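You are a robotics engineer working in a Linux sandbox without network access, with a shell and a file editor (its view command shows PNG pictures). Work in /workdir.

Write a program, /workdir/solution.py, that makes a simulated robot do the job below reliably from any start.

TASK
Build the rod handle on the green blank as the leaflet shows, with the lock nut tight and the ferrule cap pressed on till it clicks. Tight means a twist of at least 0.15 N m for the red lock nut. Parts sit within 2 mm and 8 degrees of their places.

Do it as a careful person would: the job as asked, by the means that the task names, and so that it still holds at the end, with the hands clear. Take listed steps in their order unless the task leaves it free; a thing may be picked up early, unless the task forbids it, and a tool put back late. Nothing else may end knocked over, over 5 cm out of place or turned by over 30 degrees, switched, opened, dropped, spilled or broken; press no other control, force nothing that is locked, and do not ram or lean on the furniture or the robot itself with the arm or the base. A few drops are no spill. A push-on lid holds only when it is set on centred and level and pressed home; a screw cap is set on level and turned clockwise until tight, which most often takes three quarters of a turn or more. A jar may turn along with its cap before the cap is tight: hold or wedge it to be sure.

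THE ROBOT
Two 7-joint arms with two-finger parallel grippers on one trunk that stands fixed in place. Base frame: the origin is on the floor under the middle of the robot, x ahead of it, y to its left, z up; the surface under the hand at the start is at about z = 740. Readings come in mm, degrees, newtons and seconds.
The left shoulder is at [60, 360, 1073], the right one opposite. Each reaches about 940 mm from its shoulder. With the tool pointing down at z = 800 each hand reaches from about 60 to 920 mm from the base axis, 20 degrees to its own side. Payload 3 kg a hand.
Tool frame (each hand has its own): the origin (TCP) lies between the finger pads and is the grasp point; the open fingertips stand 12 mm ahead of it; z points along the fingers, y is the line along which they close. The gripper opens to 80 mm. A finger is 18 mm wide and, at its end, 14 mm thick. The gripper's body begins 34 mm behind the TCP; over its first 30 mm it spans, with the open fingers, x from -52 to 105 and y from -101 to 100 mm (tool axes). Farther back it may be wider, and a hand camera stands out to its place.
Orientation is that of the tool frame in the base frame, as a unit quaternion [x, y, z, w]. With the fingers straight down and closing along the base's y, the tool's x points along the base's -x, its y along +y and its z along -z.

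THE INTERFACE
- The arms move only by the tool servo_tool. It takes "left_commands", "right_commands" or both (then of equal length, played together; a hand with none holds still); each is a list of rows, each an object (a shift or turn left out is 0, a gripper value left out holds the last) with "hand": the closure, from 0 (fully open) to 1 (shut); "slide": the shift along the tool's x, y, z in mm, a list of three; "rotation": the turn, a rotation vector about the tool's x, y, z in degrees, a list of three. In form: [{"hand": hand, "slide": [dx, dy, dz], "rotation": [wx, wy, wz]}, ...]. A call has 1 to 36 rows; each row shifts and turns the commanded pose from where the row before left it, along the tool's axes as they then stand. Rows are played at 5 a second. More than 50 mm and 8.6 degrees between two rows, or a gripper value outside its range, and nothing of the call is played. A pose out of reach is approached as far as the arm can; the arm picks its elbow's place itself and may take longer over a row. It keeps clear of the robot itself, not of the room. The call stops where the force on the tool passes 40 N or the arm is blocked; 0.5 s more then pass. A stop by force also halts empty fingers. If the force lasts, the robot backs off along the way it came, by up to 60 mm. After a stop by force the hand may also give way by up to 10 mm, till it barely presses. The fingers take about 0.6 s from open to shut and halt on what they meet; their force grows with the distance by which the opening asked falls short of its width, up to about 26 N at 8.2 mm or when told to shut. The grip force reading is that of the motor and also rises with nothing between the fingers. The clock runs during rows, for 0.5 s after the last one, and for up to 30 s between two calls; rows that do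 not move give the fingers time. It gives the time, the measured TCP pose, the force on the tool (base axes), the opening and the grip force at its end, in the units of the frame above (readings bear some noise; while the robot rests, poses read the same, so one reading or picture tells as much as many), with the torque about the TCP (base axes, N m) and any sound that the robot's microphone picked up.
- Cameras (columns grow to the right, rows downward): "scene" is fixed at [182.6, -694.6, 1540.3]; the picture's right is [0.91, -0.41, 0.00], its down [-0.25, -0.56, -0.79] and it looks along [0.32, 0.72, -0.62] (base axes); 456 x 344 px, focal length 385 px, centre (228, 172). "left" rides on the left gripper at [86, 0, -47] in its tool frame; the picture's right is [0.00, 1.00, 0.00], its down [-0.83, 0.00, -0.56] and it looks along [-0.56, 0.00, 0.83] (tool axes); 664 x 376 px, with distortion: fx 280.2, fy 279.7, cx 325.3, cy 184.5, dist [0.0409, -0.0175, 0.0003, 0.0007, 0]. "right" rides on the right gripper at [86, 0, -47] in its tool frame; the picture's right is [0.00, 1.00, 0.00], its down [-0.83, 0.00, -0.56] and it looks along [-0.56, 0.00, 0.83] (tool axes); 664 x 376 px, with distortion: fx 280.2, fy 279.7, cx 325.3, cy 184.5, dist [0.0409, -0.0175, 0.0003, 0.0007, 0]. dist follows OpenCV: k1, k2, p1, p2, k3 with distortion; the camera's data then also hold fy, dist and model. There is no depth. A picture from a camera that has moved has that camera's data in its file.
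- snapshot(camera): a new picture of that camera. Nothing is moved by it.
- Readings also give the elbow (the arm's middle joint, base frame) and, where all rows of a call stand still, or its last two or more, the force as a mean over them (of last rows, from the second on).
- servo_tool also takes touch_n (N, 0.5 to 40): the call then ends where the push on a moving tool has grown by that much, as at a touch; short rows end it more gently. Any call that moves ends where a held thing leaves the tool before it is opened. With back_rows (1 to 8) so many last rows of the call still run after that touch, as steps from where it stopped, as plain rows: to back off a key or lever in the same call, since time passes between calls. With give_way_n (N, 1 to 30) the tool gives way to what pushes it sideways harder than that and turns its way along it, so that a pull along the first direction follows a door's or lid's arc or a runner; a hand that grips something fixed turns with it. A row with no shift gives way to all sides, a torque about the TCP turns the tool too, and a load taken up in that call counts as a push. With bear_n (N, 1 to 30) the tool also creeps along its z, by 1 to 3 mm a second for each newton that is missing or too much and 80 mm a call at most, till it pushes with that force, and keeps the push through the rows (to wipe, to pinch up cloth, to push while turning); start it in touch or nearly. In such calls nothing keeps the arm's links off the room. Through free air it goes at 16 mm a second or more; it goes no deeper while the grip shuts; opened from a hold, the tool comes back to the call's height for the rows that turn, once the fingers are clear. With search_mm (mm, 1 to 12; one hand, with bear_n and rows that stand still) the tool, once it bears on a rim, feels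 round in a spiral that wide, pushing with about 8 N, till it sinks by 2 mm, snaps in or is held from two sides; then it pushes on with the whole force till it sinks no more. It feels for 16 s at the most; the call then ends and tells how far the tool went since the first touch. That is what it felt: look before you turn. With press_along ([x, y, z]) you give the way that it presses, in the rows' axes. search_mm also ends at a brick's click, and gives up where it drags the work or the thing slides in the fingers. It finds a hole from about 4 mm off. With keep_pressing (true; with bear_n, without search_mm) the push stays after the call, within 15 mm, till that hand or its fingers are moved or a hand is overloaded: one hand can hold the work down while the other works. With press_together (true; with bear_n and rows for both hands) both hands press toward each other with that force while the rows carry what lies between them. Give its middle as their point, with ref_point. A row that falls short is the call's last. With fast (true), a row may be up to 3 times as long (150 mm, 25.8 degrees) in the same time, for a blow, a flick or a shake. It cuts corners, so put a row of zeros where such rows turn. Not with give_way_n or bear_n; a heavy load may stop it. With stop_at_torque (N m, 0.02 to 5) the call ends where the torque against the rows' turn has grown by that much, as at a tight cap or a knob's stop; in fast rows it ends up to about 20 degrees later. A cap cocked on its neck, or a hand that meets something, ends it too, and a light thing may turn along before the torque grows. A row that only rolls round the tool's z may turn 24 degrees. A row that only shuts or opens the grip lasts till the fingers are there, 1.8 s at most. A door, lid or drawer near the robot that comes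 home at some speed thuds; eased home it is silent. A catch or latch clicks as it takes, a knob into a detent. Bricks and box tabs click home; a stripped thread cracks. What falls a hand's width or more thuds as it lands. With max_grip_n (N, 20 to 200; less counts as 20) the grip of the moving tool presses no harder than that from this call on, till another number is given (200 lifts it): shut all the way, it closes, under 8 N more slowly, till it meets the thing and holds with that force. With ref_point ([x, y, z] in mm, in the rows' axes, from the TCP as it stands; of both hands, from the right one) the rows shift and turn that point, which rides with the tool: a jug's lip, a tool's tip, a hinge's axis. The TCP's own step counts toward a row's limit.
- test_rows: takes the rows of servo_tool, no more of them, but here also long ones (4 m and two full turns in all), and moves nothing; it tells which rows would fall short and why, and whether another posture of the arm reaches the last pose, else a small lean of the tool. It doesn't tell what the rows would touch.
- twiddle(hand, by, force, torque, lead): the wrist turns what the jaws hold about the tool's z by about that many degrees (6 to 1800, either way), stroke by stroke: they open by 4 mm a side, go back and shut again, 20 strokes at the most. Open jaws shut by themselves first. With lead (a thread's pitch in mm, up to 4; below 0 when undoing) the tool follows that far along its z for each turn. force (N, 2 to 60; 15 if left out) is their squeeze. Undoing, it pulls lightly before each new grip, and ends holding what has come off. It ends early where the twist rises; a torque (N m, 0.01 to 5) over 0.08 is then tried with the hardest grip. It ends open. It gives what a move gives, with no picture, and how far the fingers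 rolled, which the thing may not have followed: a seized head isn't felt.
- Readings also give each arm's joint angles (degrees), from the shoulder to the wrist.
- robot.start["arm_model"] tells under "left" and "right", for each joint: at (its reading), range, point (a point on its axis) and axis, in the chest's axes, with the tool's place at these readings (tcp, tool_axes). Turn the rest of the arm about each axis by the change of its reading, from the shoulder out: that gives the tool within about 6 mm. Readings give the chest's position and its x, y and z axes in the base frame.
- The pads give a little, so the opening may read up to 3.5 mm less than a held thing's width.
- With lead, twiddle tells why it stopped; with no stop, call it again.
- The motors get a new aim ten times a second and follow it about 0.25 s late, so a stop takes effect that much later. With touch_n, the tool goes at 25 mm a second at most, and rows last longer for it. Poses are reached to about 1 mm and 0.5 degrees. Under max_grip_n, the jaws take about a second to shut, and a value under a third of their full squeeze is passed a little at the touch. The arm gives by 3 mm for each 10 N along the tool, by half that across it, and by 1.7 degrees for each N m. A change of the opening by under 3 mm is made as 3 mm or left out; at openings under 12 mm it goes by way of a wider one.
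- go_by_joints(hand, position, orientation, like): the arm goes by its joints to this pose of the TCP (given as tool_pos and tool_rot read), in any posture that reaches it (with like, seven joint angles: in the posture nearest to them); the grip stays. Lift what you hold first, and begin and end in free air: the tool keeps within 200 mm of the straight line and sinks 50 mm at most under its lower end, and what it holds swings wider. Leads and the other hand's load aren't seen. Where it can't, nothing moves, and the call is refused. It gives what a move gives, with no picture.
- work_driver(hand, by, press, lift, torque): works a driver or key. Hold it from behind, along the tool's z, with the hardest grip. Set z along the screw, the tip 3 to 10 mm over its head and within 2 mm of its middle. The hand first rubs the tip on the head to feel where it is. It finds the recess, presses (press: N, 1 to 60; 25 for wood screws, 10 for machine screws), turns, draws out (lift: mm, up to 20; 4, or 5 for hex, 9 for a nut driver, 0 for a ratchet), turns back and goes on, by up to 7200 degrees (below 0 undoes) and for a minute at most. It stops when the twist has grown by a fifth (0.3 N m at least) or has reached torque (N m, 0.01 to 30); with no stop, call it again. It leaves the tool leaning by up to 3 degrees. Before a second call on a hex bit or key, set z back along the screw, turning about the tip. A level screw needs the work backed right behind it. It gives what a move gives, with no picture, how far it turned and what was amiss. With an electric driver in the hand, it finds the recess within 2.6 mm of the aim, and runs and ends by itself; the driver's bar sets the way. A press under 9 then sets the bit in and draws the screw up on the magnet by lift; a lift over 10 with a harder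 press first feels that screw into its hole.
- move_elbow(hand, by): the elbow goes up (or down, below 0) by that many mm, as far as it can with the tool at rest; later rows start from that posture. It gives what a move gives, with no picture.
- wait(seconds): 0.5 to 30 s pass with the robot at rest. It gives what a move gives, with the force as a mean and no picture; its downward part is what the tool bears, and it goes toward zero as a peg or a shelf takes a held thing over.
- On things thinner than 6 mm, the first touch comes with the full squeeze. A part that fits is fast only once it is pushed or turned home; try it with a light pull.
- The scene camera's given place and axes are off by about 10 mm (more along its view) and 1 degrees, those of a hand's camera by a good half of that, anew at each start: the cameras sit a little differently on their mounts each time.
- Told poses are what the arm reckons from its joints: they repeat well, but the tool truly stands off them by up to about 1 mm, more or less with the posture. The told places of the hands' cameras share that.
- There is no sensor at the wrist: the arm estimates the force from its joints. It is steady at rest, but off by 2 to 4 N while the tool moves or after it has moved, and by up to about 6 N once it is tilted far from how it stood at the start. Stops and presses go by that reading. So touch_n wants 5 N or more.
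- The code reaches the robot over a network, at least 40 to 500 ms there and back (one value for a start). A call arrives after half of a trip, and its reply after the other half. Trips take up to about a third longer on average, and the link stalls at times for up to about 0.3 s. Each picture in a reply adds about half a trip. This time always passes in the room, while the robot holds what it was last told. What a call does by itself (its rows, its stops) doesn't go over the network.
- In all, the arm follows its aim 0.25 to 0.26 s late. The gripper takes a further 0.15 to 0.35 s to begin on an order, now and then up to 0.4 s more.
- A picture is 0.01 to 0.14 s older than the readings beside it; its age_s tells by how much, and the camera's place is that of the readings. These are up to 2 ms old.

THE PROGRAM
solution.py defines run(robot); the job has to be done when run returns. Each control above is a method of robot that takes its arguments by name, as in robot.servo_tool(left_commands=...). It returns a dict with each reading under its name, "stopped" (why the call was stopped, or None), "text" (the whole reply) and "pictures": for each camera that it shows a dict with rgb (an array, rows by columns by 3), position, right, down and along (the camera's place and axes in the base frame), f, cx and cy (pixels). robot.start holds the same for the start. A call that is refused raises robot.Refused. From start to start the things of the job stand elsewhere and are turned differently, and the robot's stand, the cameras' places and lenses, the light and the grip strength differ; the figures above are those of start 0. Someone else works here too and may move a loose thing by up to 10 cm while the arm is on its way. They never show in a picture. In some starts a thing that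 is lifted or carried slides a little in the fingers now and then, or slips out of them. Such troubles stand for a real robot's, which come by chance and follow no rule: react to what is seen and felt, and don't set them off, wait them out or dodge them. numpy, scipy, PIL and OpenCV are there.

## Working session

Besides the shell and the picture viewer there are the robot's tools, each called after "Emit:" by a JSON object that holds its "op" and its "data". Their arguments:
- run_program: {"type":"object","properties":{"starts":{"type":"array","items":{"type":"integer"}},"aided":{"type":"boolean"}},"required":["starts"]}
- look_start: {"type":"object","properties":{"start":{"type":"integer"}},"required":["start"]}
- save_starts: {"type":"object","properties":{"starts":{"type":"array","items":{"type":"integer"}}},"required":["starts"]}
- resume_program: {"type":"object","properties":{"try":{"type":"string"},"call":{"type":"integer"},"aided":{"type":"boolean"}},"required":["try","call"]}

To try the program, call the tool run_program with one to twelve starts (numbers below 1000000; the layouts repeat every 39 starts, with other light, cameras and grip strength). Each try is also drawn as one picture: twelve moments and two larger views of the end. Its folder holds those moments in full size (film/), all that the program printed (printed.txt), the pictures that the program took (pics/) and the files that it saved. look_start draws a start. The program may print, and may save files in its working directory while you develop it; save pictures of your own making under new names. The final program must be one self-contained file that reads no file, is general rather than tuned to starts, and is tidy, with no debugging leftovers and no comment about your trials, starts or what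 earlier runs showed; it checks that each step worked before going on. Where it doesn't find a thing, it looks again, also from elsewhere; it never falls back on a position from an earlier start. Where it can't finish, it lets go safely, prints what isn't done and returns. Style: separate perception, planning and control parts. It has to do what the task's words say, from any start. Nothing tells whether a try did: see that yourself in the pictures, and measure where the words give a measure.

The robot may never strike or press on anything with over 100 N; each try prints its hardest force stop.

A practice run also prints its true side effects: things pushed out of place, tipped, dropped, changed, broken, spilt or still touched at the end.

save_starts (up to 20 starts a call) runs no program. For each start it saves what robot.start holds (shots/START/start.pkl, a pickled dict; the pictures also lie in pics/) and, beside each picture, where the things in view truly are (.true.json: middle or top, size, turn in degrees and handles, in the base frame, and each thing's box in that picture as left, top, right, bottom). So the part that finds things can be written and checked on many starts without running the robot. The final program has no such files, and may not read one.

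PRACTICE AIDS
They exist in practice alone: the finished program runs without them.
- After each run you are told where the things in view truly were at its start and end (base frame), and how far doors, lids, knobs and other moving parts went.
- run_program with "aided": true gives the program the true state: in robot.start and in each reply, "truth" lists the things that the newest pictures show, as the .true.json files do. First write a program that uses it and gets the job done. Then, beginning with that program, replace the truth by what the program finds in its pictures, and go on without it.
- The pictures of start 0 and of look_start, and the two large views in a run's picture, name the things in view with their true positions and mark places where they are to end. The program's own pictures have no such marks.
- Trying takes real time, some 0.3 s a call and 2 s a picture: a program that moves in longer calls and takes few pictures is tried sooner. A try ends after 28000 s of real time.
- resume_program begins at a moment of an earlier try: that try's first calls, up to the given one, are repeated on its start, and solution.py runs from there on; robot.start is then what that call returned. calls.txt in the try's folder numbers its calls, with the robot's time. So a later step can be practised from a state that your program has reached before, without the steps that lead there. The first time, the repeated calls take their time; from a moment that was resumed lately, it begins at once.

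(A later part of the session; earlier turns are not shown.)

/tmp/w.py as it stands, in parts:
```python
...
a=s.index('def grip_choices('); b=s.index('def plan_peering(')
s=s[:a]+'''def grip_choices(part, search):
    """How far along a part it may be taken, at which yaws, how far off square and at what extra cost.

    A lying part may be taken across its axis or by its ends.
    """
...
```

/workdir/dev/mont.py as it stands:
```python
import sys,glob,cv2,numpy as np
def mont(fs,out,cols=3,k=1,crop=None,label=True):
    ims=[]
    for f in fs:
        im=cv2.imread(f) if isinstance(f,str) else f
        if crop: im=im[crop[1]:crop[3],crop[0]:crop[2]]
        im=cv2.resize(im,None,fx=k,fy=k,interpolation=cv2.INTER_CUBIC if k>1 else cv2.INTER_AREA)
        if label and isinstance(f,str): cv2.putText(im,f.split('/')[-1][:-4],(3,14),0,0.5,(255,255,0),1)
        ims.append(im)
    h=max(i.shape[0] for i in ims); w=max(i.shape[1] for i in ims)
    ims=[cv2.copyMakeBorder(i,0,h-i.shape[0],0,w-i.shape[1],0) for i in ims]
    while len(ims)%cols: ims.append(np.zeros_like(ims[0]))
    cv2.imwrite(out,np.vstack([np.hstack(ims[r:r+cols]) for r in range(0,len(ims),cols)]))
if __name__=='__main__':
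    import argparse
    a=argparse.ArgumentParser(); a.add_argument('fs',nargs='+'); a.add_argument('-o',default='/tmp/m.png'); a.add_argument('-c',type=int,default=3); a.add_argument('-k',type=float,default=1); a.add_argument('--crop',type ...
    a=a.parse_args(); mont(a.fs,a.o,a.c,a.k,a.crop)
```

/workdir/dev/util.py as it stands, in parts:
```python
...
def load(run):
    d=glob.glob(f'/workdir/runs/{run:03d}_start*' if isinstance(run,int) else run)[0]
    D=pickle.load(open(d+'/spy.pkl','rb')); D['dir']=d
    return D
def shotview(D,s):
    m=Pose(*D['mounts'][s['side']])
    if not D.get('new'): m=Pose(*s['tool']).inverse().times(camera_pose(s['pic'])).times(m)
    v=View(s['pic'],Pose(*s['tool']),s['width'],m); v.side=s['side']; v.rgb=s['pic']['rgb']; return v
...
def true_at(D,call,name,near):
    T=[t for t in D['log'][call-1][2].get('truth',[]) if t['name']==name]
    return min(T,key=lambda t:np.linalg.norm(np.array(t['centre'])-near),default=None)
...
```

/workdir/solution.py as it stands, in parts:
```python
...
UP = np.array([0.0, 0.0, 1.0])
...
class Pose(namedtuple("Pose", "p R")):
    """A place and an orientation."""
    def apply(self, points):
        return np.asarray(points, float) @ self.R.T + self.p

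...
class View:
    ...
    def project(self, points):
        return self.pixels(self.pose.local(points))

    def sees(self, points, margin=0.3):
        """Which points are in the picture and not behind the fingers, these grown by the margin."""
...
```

```bash
cd /workdir
sed -n 14,147p src/e_rfallen.py | grep -v 'note(' | grep -v '^$'; grep -h "parts " runs/040_start433/notes.txt | sed -n 2,5p | cut -c1-220
cat > /tmp/v.py <<'EOF'
from util import *
D=load('/workdir/runs/040_start433'); ims=[]
for s in D['shots']:
    if 60<s['call']<90:
        v=shotview(D,s); c=np.array([604,-157,755.])
        if v.sees(c):
            u=v.project(c).astype(int); h=int(45*280/np.linalg.norm(v.pose.p-c)); x0,y0=np.maximum(u-h,0)
            ims.append(cv2.resize(v.rgb[y0:y0+2*h,x0:x0+2*h,::-1],(200,200),interpolation=cv2.INTER_CUBIC))
row1=np.hstack((ims+[0*ims[0]]*6)[:6])
D=load('/workdir/runs/040_start420'); ims=[]
for name in('sliding hood','gold trim ring'):
    S=[s for s in D['shots'] if s['tag']=='close_on' and s['loc']['kind']==name]
    for s in (S[0],S[-1]):
        v=shotview(D,s); P=Pose(*s['loc']['seen'][1]); c=P.apply(6*UP); u=v.project(c).astype(int); h=42; x0,y0=np.maximum(u-h,0)
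        ims.append(cv2.resize(v.rgb[y0:y0+2*h,x0:x0+2*h,::-1],(300,300),interpolation=cv2.INTER_CUBIC)); print(name,s['call'],true_at(D,s['call'],name,c)['tilt'])
cv2.imwrite('/tmp/a.png',np.vstack([row1,np.hstack(ims)]))
EOF
dev/py /tmp/v.py
```

```text
def resting_pose(shape, ground, attitude, heading):
    """The pose of a shape that rests with its middle over a point of the ground."""
    R = turn([0, 0, heading]) @ turn([0, shape.lying_pitch if attitude == LYING else attitude, 0])
    return Pose(ground - shape.height / 2 * R[:, 2] * [1, 1, 0] - (shape.hull @ R[2]).min() * UP, R)
def settled(part, foot):
    """The part as it comes to rest when it is let go."""
    x, y, _ = part.pose.R[:, 2]
    pose = resting_pose(part.kind.shape, ground_at(foot, part.middle), part.attitude, np.degrees(np.arctan2(y, x)))
    return replace(part, pose=pose)
def upper_likeness(view, part):
    """From 0 to 1, how much the surface of a part that faces up has its kind's colour."""
    kind, shape = part.kind, part.kind.shape
    if part.attitude == LYING:
        heights = np.linspace(max(kind.hold - 14, 0.2 * shape.height), min(kind.hold + 10, 0.8 * shape.height), 5)
        points = part.pose.apply(np.vstack([circle(shape.radius_at(z), z) for z in heights])).reshape(5, -1, 3)
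        points = points[:, np.argsort(points[0, :, 2])[-5:]].reshape(-1, 3)
    elif part.attitude == UPRIGHT:
        points = part.pose.apply(np.vstack([circle(radius, shape.height) for radius in top_radii(shape)]))
    else:
        points = part.pose.apply(circle((shape.bore + shape.profile[0][1]) / 2, 0))
    return np.mean(likeness(kind, view.tones_at(points)))
def attitude_trials(views, kind, ground, shifts):
    """For each way that a part can rest near a point of the ground, where it best fits the views' edges; best first."""
    shape, trials = kind.shape, []
    ways = [(UPRIGHT, 0), (UPSIDE_DOWN, 0)] + [(LYING, heading) for heading in range(0, 360, 15)]
    for attitude, heading in ways:
        if not shape.reversible or (attitude != UPSIDE_DOWN and heading < 180):
            pose = resting_pose(shape, ground, attitude, heading)
            scores = np.mean([outline_scores(view, shape, pose, shifts) for view in views], axis=0)
            trials.append(Part(kind, pose.shifted(shifts[scores.argmax()]), scores.max()))
    return sorted(trials, key=lambda part: -part.score)
def fit_resting(views, part):
    """A resting part fitted to the views, and for each the share of its outline that it bears out."""
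    middle, lying = part.middle, part.attitude == LYING
    def place(numbers):
        spin = turn([0, 0, numbers[2] * lying])
        return Pose(middle + [numbers[0], numbers[1], 0] + spin @ (part.pose.p - middle), spin @ part.pose.R)
    numbers, support = fit_outlines([(view, part.kind.shape) for view in views],
                                    lambda n, view, _: view.pose.inverse().times(place(n)), [3, 3, 8])
    return Part(part.kind, place(numbers), float(support.mean())), support
def telling_trials(trials):
    """The best two trials, and the best of each other attitude and of the other way round."""
    chosen = trials[:2]
    for trial in trials:
        if all(trial.pose.R[:, 2] @ other.pose.R[:, 2] < 0.6 for other in chosen):
            chosen.append(trial)
    return chosen
def merit(view, part):
    """How well a fit explains a close view: by the length of its outline that lies on edges, and by that share."""
    points, directions = seen_outline(view, part.kind.shape, part.pose)
    if len(points) < 12:
        return 0.0
    in_camera = view.pose.inverse().times(part.pose)
    uv, normals = view.trace(in_camera.apply(points), directions @ in_camera.R.T)
    _, apart = np.unique(np.round(uv / 4), axis=0, return_index=True)
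    offsets, contrast = view.nearest_edges(uv[apart], normals[apart], 1.5)
    return np.sum(edge_weight(contrast) * np.exp(-0.5 * (offsets / 0.6) ** 2)) / np.sqrt(len(apart))
def wrong_end_up(view, part):
    """Whether a standing part with a blind bore shows a hole on top where it should show none, or the reverse."""
    shape = part.kind.shape
    if not shape.blind or part.attitude == LYING:
        return False
    middle, rim = (view.tones_at(part.middle + circle(share * shape.radius, shape.height / 2))[:, 0].mean()
                   for share in (0.35, 0.8))
    return (middle < rim - 0.18) != (part.attitude == UPSIDE_DOWN)
def measure_closely(view, part, foot, doubt):
    """A part seen from near by, fitted anew; it keeps its attitude unless another fits better by the factor doubt."""
    trials = attitude_trials([view], part.kind, ground_at(foot, part.middle), shift_grid(10, 1.0))
    fits = [fit_resting([view], trial)[0] for trial in telling_trials(trials)]
    merits = [merit(view, fit) * (doubt if fit.attitude == part.attitude else 1.0)
              * (0.5 if wrong_end_up(view, fit) else 1.0) for fit in fits]
    return fits[np.argmax(merits)].directed_like(part)
def shows_lead_in(view, part):
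    """Whether a view into the bore of a standing part shows a bevel round the bore's mouth."""
    shape, shifts = part.kind.shape, shift_grid(10, 0.5)
    pose = part.pose.shifted(shifts[outline_scores(view, shape, part.pose, shifts).argmax()])
    shift, support = fit_outlines([(view, shape)], lambda n, *_: view.pose.inverse().times(pose.shifted(n)),
                                  [1, 1, 0.3], (4.0, 2.5, 1.5))
    circles = np.array([circle(shape.bore + wider, shape.height, 192) for wider in (-0.65, 0.4, 1.35, 1.6, 1.85)])
    hole, mouth, *face = view.sample(view.project(pose.shifted(shift).apply(circles))).reshape(5, 12, -1).mean(axis=2)
    hole, mouth = (np.abs(sectors / np.mean(face, axis=0) - 1).mean() for sectors in (hole, mouth))
    return support[0] > 0.5 and mouth > 0.085 * hole
def changed_places(views, earlier_views):
    """The map's cells near which most views differ from earlier ones that were taken from the same places."""
    changed, seen_by = np.zeros((2, len(MAP_X), len(MAP_Y)), np.float32)
    for pair in zip(views, earlier_views):
        (now, seen), (before, _) = (table_map(view, 15.0) for view in pair)
        beyond = np.maximum(now - cv2.dilate(before, None), cv2.erode(before, None) - now)
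        changed += seen & (ring_mean(seen & (beyond > (0.18, 0.12, 0.15)).any(axis=2), 0, 14) > 0.08)
        seen_by += seen
    return changed > 0.45 * seen_by
def odd_places(views, kind, known, region, count=10):
    """Where in the region the views agree on a patch of the kind's colour with edges round it, but for known parts."""
    total, seen_by = np.zeros((2, len(MAP_X), len(MAP_Y)), np.float32)
    for view in views:
        uv = map_pixels(view, 1.5 * kind.shape.radius)
        seen = view.sample(uv, view.uncovered)[..., 0] > 0.99
        edges = edge_weight(np.linalg.norm(np.dstack(view.slope), axis=-1) / 1.5)
        colour = ring_mean(likeness(kind, view.sample(uv, view.tones)) * seen, 0, 6)
        total += np.sqrt(np.maximum(colour * ring_mean(view.sample(uv, edges)[..., 0] * seen, 0, 20), 0)) * seen
        seen_by += seen
    score = total / (seen_by + 1) * region
    for part in known:
        score[np.hypot(MAP_X[:, None] - part.middle[0], MAP_Y - part.middle[1]) < part.kind.shape.radius + 5] = 0
    rows, columns = np.nonzero((score == cv2.dilate(score, np.ones((15, 15)))) & (score > 0.05))
    return [np.r_[map_place(rows[i], columns[i]), TABLE_Z] for i in np.argsort(-score[rows, columns])[:count]]
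[70] parts 14 of 14 [] [('rubber butt ring', 0, array([ 601.3, -156.8,  749. ]), 0.4)]
[87] parts 13 of 14 ['rubber butt ring'] []
[94] parts 14 of 14 ['rubber butt ring'] [('rubber butt ring', 0, array([ 602.5, -155.9,  749. ]), np.float64(0.31))]
[101] parts 13 of 14 ['rubber butt ring'] []
sliding hood 301 0
sliding hood 368 180
gold trim ring 195 0
gold trim ring 217 180
```

View /tmp/a.png

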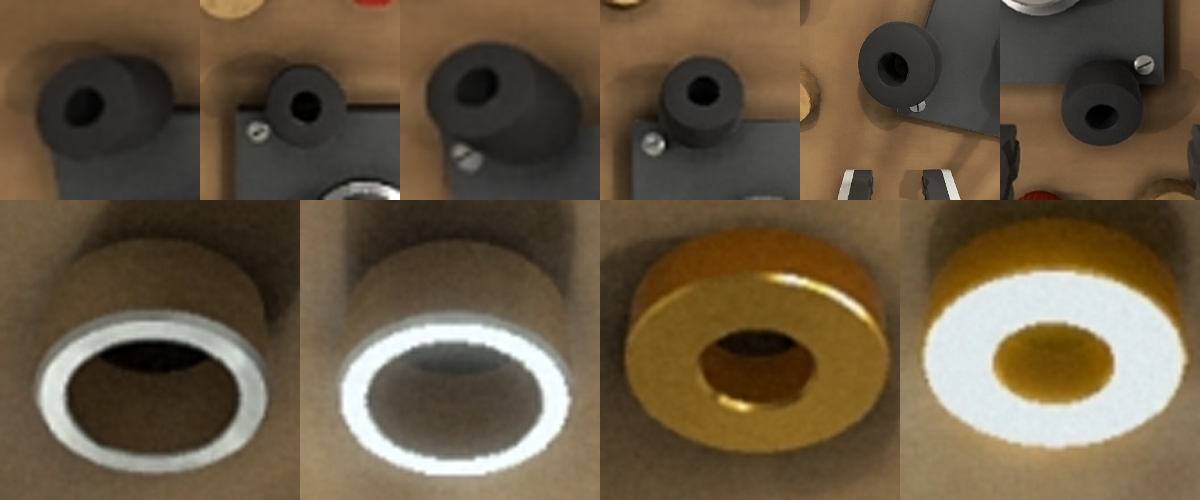

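```bash
cd /workdir && ls src dev && wc -l src/*.py
```

```text
dev:
__pycache__
base.py
build.py
butt.py
cal.pkl
close.py
close2.py
fall.py
feas.py
final.py
kin.py
layouts.pkl
lib.py
lib_old.py
lying.py
main_collect.py
main_spy.py
main_x.py
mont.py
moved.py
peerdata.py
probe_axial.py
probe_ripple.py
probe_twist.py
py
refcal.pkl
refcal2.pkl
replay.py
slips.py
solution_v1.py
solution_v2.py
stand.py
util.py
w_drop.py
w_flip.py
w_full.py
w_odd.py
w_rec.py
w_x.py

src:
a_head.py
b_shapes.py
c_view.py
d_fixture.py
e_parts.py
e_rfallen.py
f_held.py
h_chain.py
i_room.py
j_routes.py
k_plans.py
l_handle.py
m_arm.py
n_bench.py
o_job.py
p_fasten.py
y_run.py
    85 src/a_head.py
   190 src/b_shapes.py
   206 src/c_view.py
   106 src/d_fixture.py
   141 src/e_parts.py
   190 src/e_rfallen.py
    68 src/f_held.py
   127 src/h_chain.py
    89 src/i_room.py
   103 src/j_routes.py
   171 src/k_plans.py
    51 src/l_handle.py
   137 src/m_arm.py
   138 src/n_bench.py
   262 src/o_job.py
    95 src/p_fasten.py
    32 src/y_run.py
  2191 total
```

```bash
cd /workdir && python3 dev/final.py && wc -l solution.py && diff <(cat solution.py) dev/solution_v2.py | wc -l
```

```text
unused ['_', '__doc__', '__init__', 'run']
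undefined []
unused in outline {'eye'}
2199 lines; over 120: 0
2199 solution.py
149
```

```bash
cd /workdir && cp solution.py dev/solution_v3.py && cat src/a_head.py src/e_rfallen.py
```

```text
"""Builds the rod handle of the leaflet on the green blank.

Lengths are in mm and angles in degrees; places are in the robot's base frame unless noted.
"""
from collections import Counter, namedtuple
from contextlib import contextmanager, suppress
from copy import copy
from dataclasses import dataclass, replace
from functools import cached_property, partial
from itertools import islice

import cv2
import numpy as np
from scipy.optimize import least_squares
from scipy.spatial.distance import cdist
from scipy.spatial.transform import Rotation

# ======================================================================================
# Geometry
# ======================================================================================

UP = np.array([0.0, 0.0, 1.0])
FINGERS_DOWN = np.diag([-1.0, 1.0, -1.0])
TABLE_Z = 740.0


def unit(v):
    v = np.asarray(v, float)
    return v / np.maximum(np.linalg.norm(v, axis=-1, keepdims=True), 1e-9)


def turn(vector):
    """The rotation matrix of a rotation vector in degrees."""
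    return cv2.Rodrigues(np.radians(np.asarray(vector, float)))[0]


def turn_vector(matrix):
    return np.degrees(Rotation.from_matrix(matrix).as_rotvec())


def tool_axes(yaw, tilt=0.0):
    """Fingers down, then tilted about the closing line (below 0: camera low), then yawed."""
    return turn([0, 0, yaw]) @ turn([0, tilt, 0]) @ FINGERS_DOWN


def axes_along(axis):
    """A rotation that takes z to the given direction by the shortest way."""
    cross = np.cross(UP, axis)
    angle = np.degrees(np.arctan2(np.linalg.norm(cross), axis[2]))
    return turn(angle * (unit(cross) if np.linalg.norm(cross) > 1e-6 else np.array([1.0, 0, 0])))


class Pose(namedtuple("Pose", "p R")):
    """A place and an orientation."""

    def apply(self, points):
        return np.asarray(points, float) @ self.R.T + self.p

    def local(self, points):
        return (np.asarray(points, float) - self.p) @ self.R

    def times(self, other):
        return Pose(self.apply(other.p), self.R @ other.R)

    def inverse(self):
        return Pose(-self.p @ self.R, self.R.T)

    def shifted(self, shift):
        return Pose(self.p + shift, self.R)

    def toward(self, other, share):
        return Pose(self.p + share * (other.p - self.p), self.R @ turn(share * turn_vector(self.R.T @ other.R)))

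    def distance(self, other):
        """How far the other pose is shifted and turned."""
        return np.linalg.norm(other.p - self.p), np.linalg.norm(turn_vector(self.R.T @ other.R))


def circle(radius, z, count=24):
    angle = np.linspace(0, 2 * np.pi, count, endpoint=False)
    return np.c_[radius * np.cos(angle), radius * np.sin(angle), np.full(count, z)]


def standing(x, y, z, yaw=0.0):
    return Pose(np.array([x, y, z], float), turn([0, 0, yaw]))
# ======================================================================================
# Perception: parts in any attitude
# ======================================================================================

CLOSE_SCORE = 0.25


def ground_at(foot, place):
    """The point of the table or of the plate under a place."""
    on_plate = np.abs(foot.local(place)[:2]).max() < PLATE.half
    return np.array([place[0], place[1], TABLE_Z + on_plate * PLATE.height])


def resting_pose(shape, ground, attitude, heading):
    """The pose of a shape that rests with its middle over a point of the ground."""
    R = turn([0, 0, heading]) @ turn([0, shape.lying_pitch if attitude == LYING else attitude, 0])
    return Pose(ground - shape.height / 2 * R[:, 2] * [1, 1, 0] - (shape.hull @ R[2]).min() * UP, R)


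def settled(part, foot):
    """The part as it comes to rest when it is let go."""
    x, y, _ = part.pose.R[:, 2]
    pose = resting_pose(part.kind.shape, ground_at(foot, part.middle), part.attitude, np.degrees(np.arctan2(y, x)))
    return replace(part, pose=pose)


def upper_likeness(view, part):
    """From 0 to 1, how much the surface of a part that faces up has its kind's colour."""
    kind, shape = part.kind, part.kind.shape
    if part.attitude == LYING:
        heights = np.linspace(max(kind.hold - 14, 0.2 * shape.height), min(kind.hold + 10, 0.8 * shape.height), 5)
        points = part.pose.apply(np.vstack([circle(shape.radius_at(z), z) for z in heights])).reshape(5, -1, 3)
        points = points[:, np.argsort(points[0, :, 2])[-5:]].reshape(-1, 3)
    elif part.attitude == UPRIGHT:
        points = part.pose.apply(np.vstack([circle(radius, shape.height) for radius in top_radii(shape)]))
    else:
        points = part.pose.apply(circle((shape.bore + shape.profile[0][1]) / 2, 0))
    return np.mean(likeness(kind, view.tones_at(points)))


def attitude_trials(views, kind, ground, shifts):
    """For each way that a part can rest near a point of the ground, where it best fits the views' edges; best first."""
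    shape, trials = kind.shape, []
    ways = [(UPRIGHT, 0), (UPSIDE_DOWN, 0)] + [(LYING, heading) for heading in range(0, 360, 15)]
    for attitude, heading in ways:
        if not shape.reversible or (attitude != UPSIDE_DOWN and heading < 180):
            pose = resting_pose(shape, ground, attitude, heading)
            scores = np.mean([outline_scores(view, shape, pose, shifts) for view in views], axis=0)
            trials.append(Part(kind, pose.shifted(shifts[scores.argmax()]), scores.max()))
    return sorted(trials, key=lambda part: -part.score)


def fit_resting(views, part):
    """A resting part fitted to the views, and for each the share of its outline that it bears out."""
    middle, lying = part.middle, part.attitude == LYING

    def place(numbers):
        spin = turn([0, 0, numbers[2] * lying])
        return Pose(middle + [numbers[0], numbers[1], 0] + spin @ (part.pose.p - middle), spin @ part.pose.R)

    numbers, support = fit_outlines([(view, part.kind.shape) for view in views],
                                    lambda n, view, _: view.pose.inverse().times(place(n)), [3, 3, 8])
    return Part(part.kind, place(numbers), float(support.mean())), support


def telling_trials(trials):
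    """The best two trials, and the best of each other attitude and of the other way round."""
    chosen = trials[:2]
    for trial in trials:
        if all(trial.pose.R[:, 2] @ other.pose.R[:, 2] < 0.6 for other in chosen):
            chosen.append(trial)
    return chosen


def merit(view, part):
    """How well a fit explains a close view: by the length of its outline that lies on edges, and by that share."""
    points, directions = seen_outline(view, part.kind.shape, part.pose)
    if len(points) < 12:
        return 0.0
    in_camera = view.pose.inverse().times(part.pose)
    uv, normals = view.trace(in_camera.apply(points), directions @ in_camera.R.T)
    _, apart = np.unique(np.round(uv / 4), axis=0, return_index=True)
    offsets, contrast = view.nearest_edges(uv[apart], normals[apart], 1.5)
    return np.sum(edge_weight(contrast) * np.exp(-0.5 * (offsets / 0.6) ** 2)) / np.sqrt(len(apart))


def wrong_end_up(view, part):
    """Whether a standing part with a blind bore shows a hole on top where it should show none, or the reverse."""
    shape = part.kind.shape
    if not shape.blind or part.attitude == LYING:
        return False
    middle, rim = (view.tones_at(part.middle + circle(share * shape.radius, shape.height / 2))[:, 0].mean()
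                   for share in (0.35, 0.8))
    note("   hole", part.attitude, middle - rim)
    return (middle < rim - 0.18) != (part.attitude == UPSIDE_DOWN)


def measure_closely(view, part, foot, doubt):
    """A part seen from near by, fitted anew; it keeps its attitude unless another fits better by the factor doubt."""
    trials = attitude_trials([view], part.kind, ground_at(foot, part.middle), shift_grid(10, 1.0))
    fits = [fit_resting([view], trial)[0] for trial in telling_trials(trials)]
    merits = [merit(view, fit) * (doubt if fit.attitude == part.attitude else 1.0)
              * (0.5 if wrong_end_up(view, fit) else 1.0) for fit in fits]
    return fits[np.argmax(merits)].directed_like(part)


def shows_lead_in(view, part):
    """Whether a view into the bore of a standing part shows a bevel round the bore's mouth."""
    shape, shifts = part.kind.shape, shift_grid(10, 0.5)
    pose = part.pose.shifted(shifts[outline_scores(view, shape, part.pose, shifts).argmax()])
    shift, support = fit_outlines([(view, shape)], lambda n, *_: view.pose.inverse().times(pose.shifted(n)),
                                  [1, 1, 0.3], (4.0, 2.5, 1.5))
    circles = np.array([circle(shape.bore + wider, shape.height, 192) for wider in (-0.65, 0.4, 1.35, 1.6, 1.85)])
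    hole, mouth, *face = view.sample(view.project(pose.shifted(shift).apply(circles))).reshape(5, 12, -1).mean(axis=2)
    hole, mouth = (np.abs(sectors / np.mean(face, axis=0) - 1).mean() for sectors in (hole, mouth))
    note("   lead-in", support, mouth / hole)
    return support[0] > 0.5 and mouth > 0.085 * hole


def changed_places(views, earlier_views):
    """The map's cells near which most views differ from earlier ones that were taken from the same places."""
    changed, seen_by = np.zeros((2, len(MAP_X), len(MAP_Y)), np.float32)
    for pair in zip(views, earlier_views):
        (now, seen), (before, _) = (table_map(view, 15.0) for view in pair)
        beyond = np.maximum(now - cv2.dilate(before, None), cv2.erode(before, None) - now)
        changed += seen & (ring_mean(seen & (beyond > (0.18, 0.12, 0.15)).any(axis=2), 0, 14) > 0.08)
        seen_by += seen
    return changed > 0.45 * seen_by


def odd_places(views, kind, known, region, count=10):
    """Where in the region the views agree on a patch of the kind's colour with edges round it, but for known parts."""
    total, seen_by = np.zeros((2, len(MAP_X), len(MAP_Y)), np.float32)
    for view in views:
        uv = map_pixels(view, 1.5 * kind.shape.radius)
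        seen = view.sample(uv, view.uncovered)[..., 0] > 0.99
        edges = edge_weight(np.linalg.norm(np.dstack(view.slope), axis=-1) / 1.5)
        colour = ring_mean(likeness(kind, view.sample(uv, view.tones)) * seen, 0, 6)
        total += np.sqrt(np.maximum(colour * ring_mean(view.sample(uv, edges)[..., 0] * seen, 0, 20), 0)) * seen
        seen_by += seen
    score = total / (seen_by + 1) * region
    for part in known:
        score[np.hypot(MAP_X[:, None] - part.middle[0], MAP_Y - part.middle[1]) < part.kind.shape.radius + 5] = 0
    rows, columns = np.nonzero((score == cv2.dilate(score, np.ones((15, 15)))) & (score > 0.05))
    return [np.r_[map_place(rows[i], columns[i]), TABLE_Z] for i in np.argsort(-score[rows, columns])[:count]]


def find_fallen(views, kind, known, foot, region):
    """What may be parts of that kind in any attitude in that region of the map, apart from the known parts."""
    for place in odd_places(views, kind, known, region):
        ground = ground_at(foot, place)
        showing = [view for view in views if shows_part(view, kind, standing(*ground))]
        showing = sorted(showing, key=lambda view: np.linalg.norm(view.pose.p - ground))[:4]
        if len(showing) >= 2:
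            shifts = shift_grid(6 + 0.3 * max(kind.shape.height, 20), 2.0)
            for trial in telling_trials(attitude_trials(showing, kind, ground, shifts)):
                part, support = fit_resting(showing, trial)
                scores = [share * upper_likeness(view, part) ** 0.3 for view, share in zip(showing, support)]
                if not any(overlap(part, other) for other in known):
                    yield Part(kind, part.pose, 0.85 * float(np.mean(sorted(scores)[-3:])))


def overlap(part, other):
    return np.linalg.norm((part.middle - other.middle)[:2]) < 0.5 * (part.kind.shape.radius + other.kind.shape.radius)


def lacking(wanted, parts):
    """Those of the wanted kinds for which the parts hold no sure find."""
    return Counter(wanted) - Counter(part.kind for part in parts if part.score > SURE_SCORE)


def likeliest(finds, wanted, absent):
    """The likeliest finds, no more than are wanted; those count less that were not there on a closer look."""
    misses = [sum(other.kind is find.kind and overlap(find, other) for other in absent) for find in finds]
    finds = [replace(find, score=find.score * 0.7 ** count) for find, count in zip(finds, misses)]
    parts = []
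    for find in sorted(finds, key=lambda find: -find.score):
        more_wanted = sum(part.kind is find.kind for part in parts) < wanted.count(find.kind)
        if more_wanted and find.score > FAINT_SCORE and not any(overlap(find, part) for part in parts):
            parts.append(find)
    return parts


def find_parts(views, wanted, foot, region, absent):
    """The loose parts of the wanted kinds; where standing ones are lacking, fallen ones are sought in the region."""
    finds = find_standing(views, [kind for kind in KINDS if kind in wanted])
    known = [part for part in likeliest(finds, wanted, absent) if part.score > SURE_SCORE]
    for kind in lacking(wanted, known):
        finds += find_fallen(views, kind, known, foot, region)
    return likeliest(finds, wanted, absent)
```

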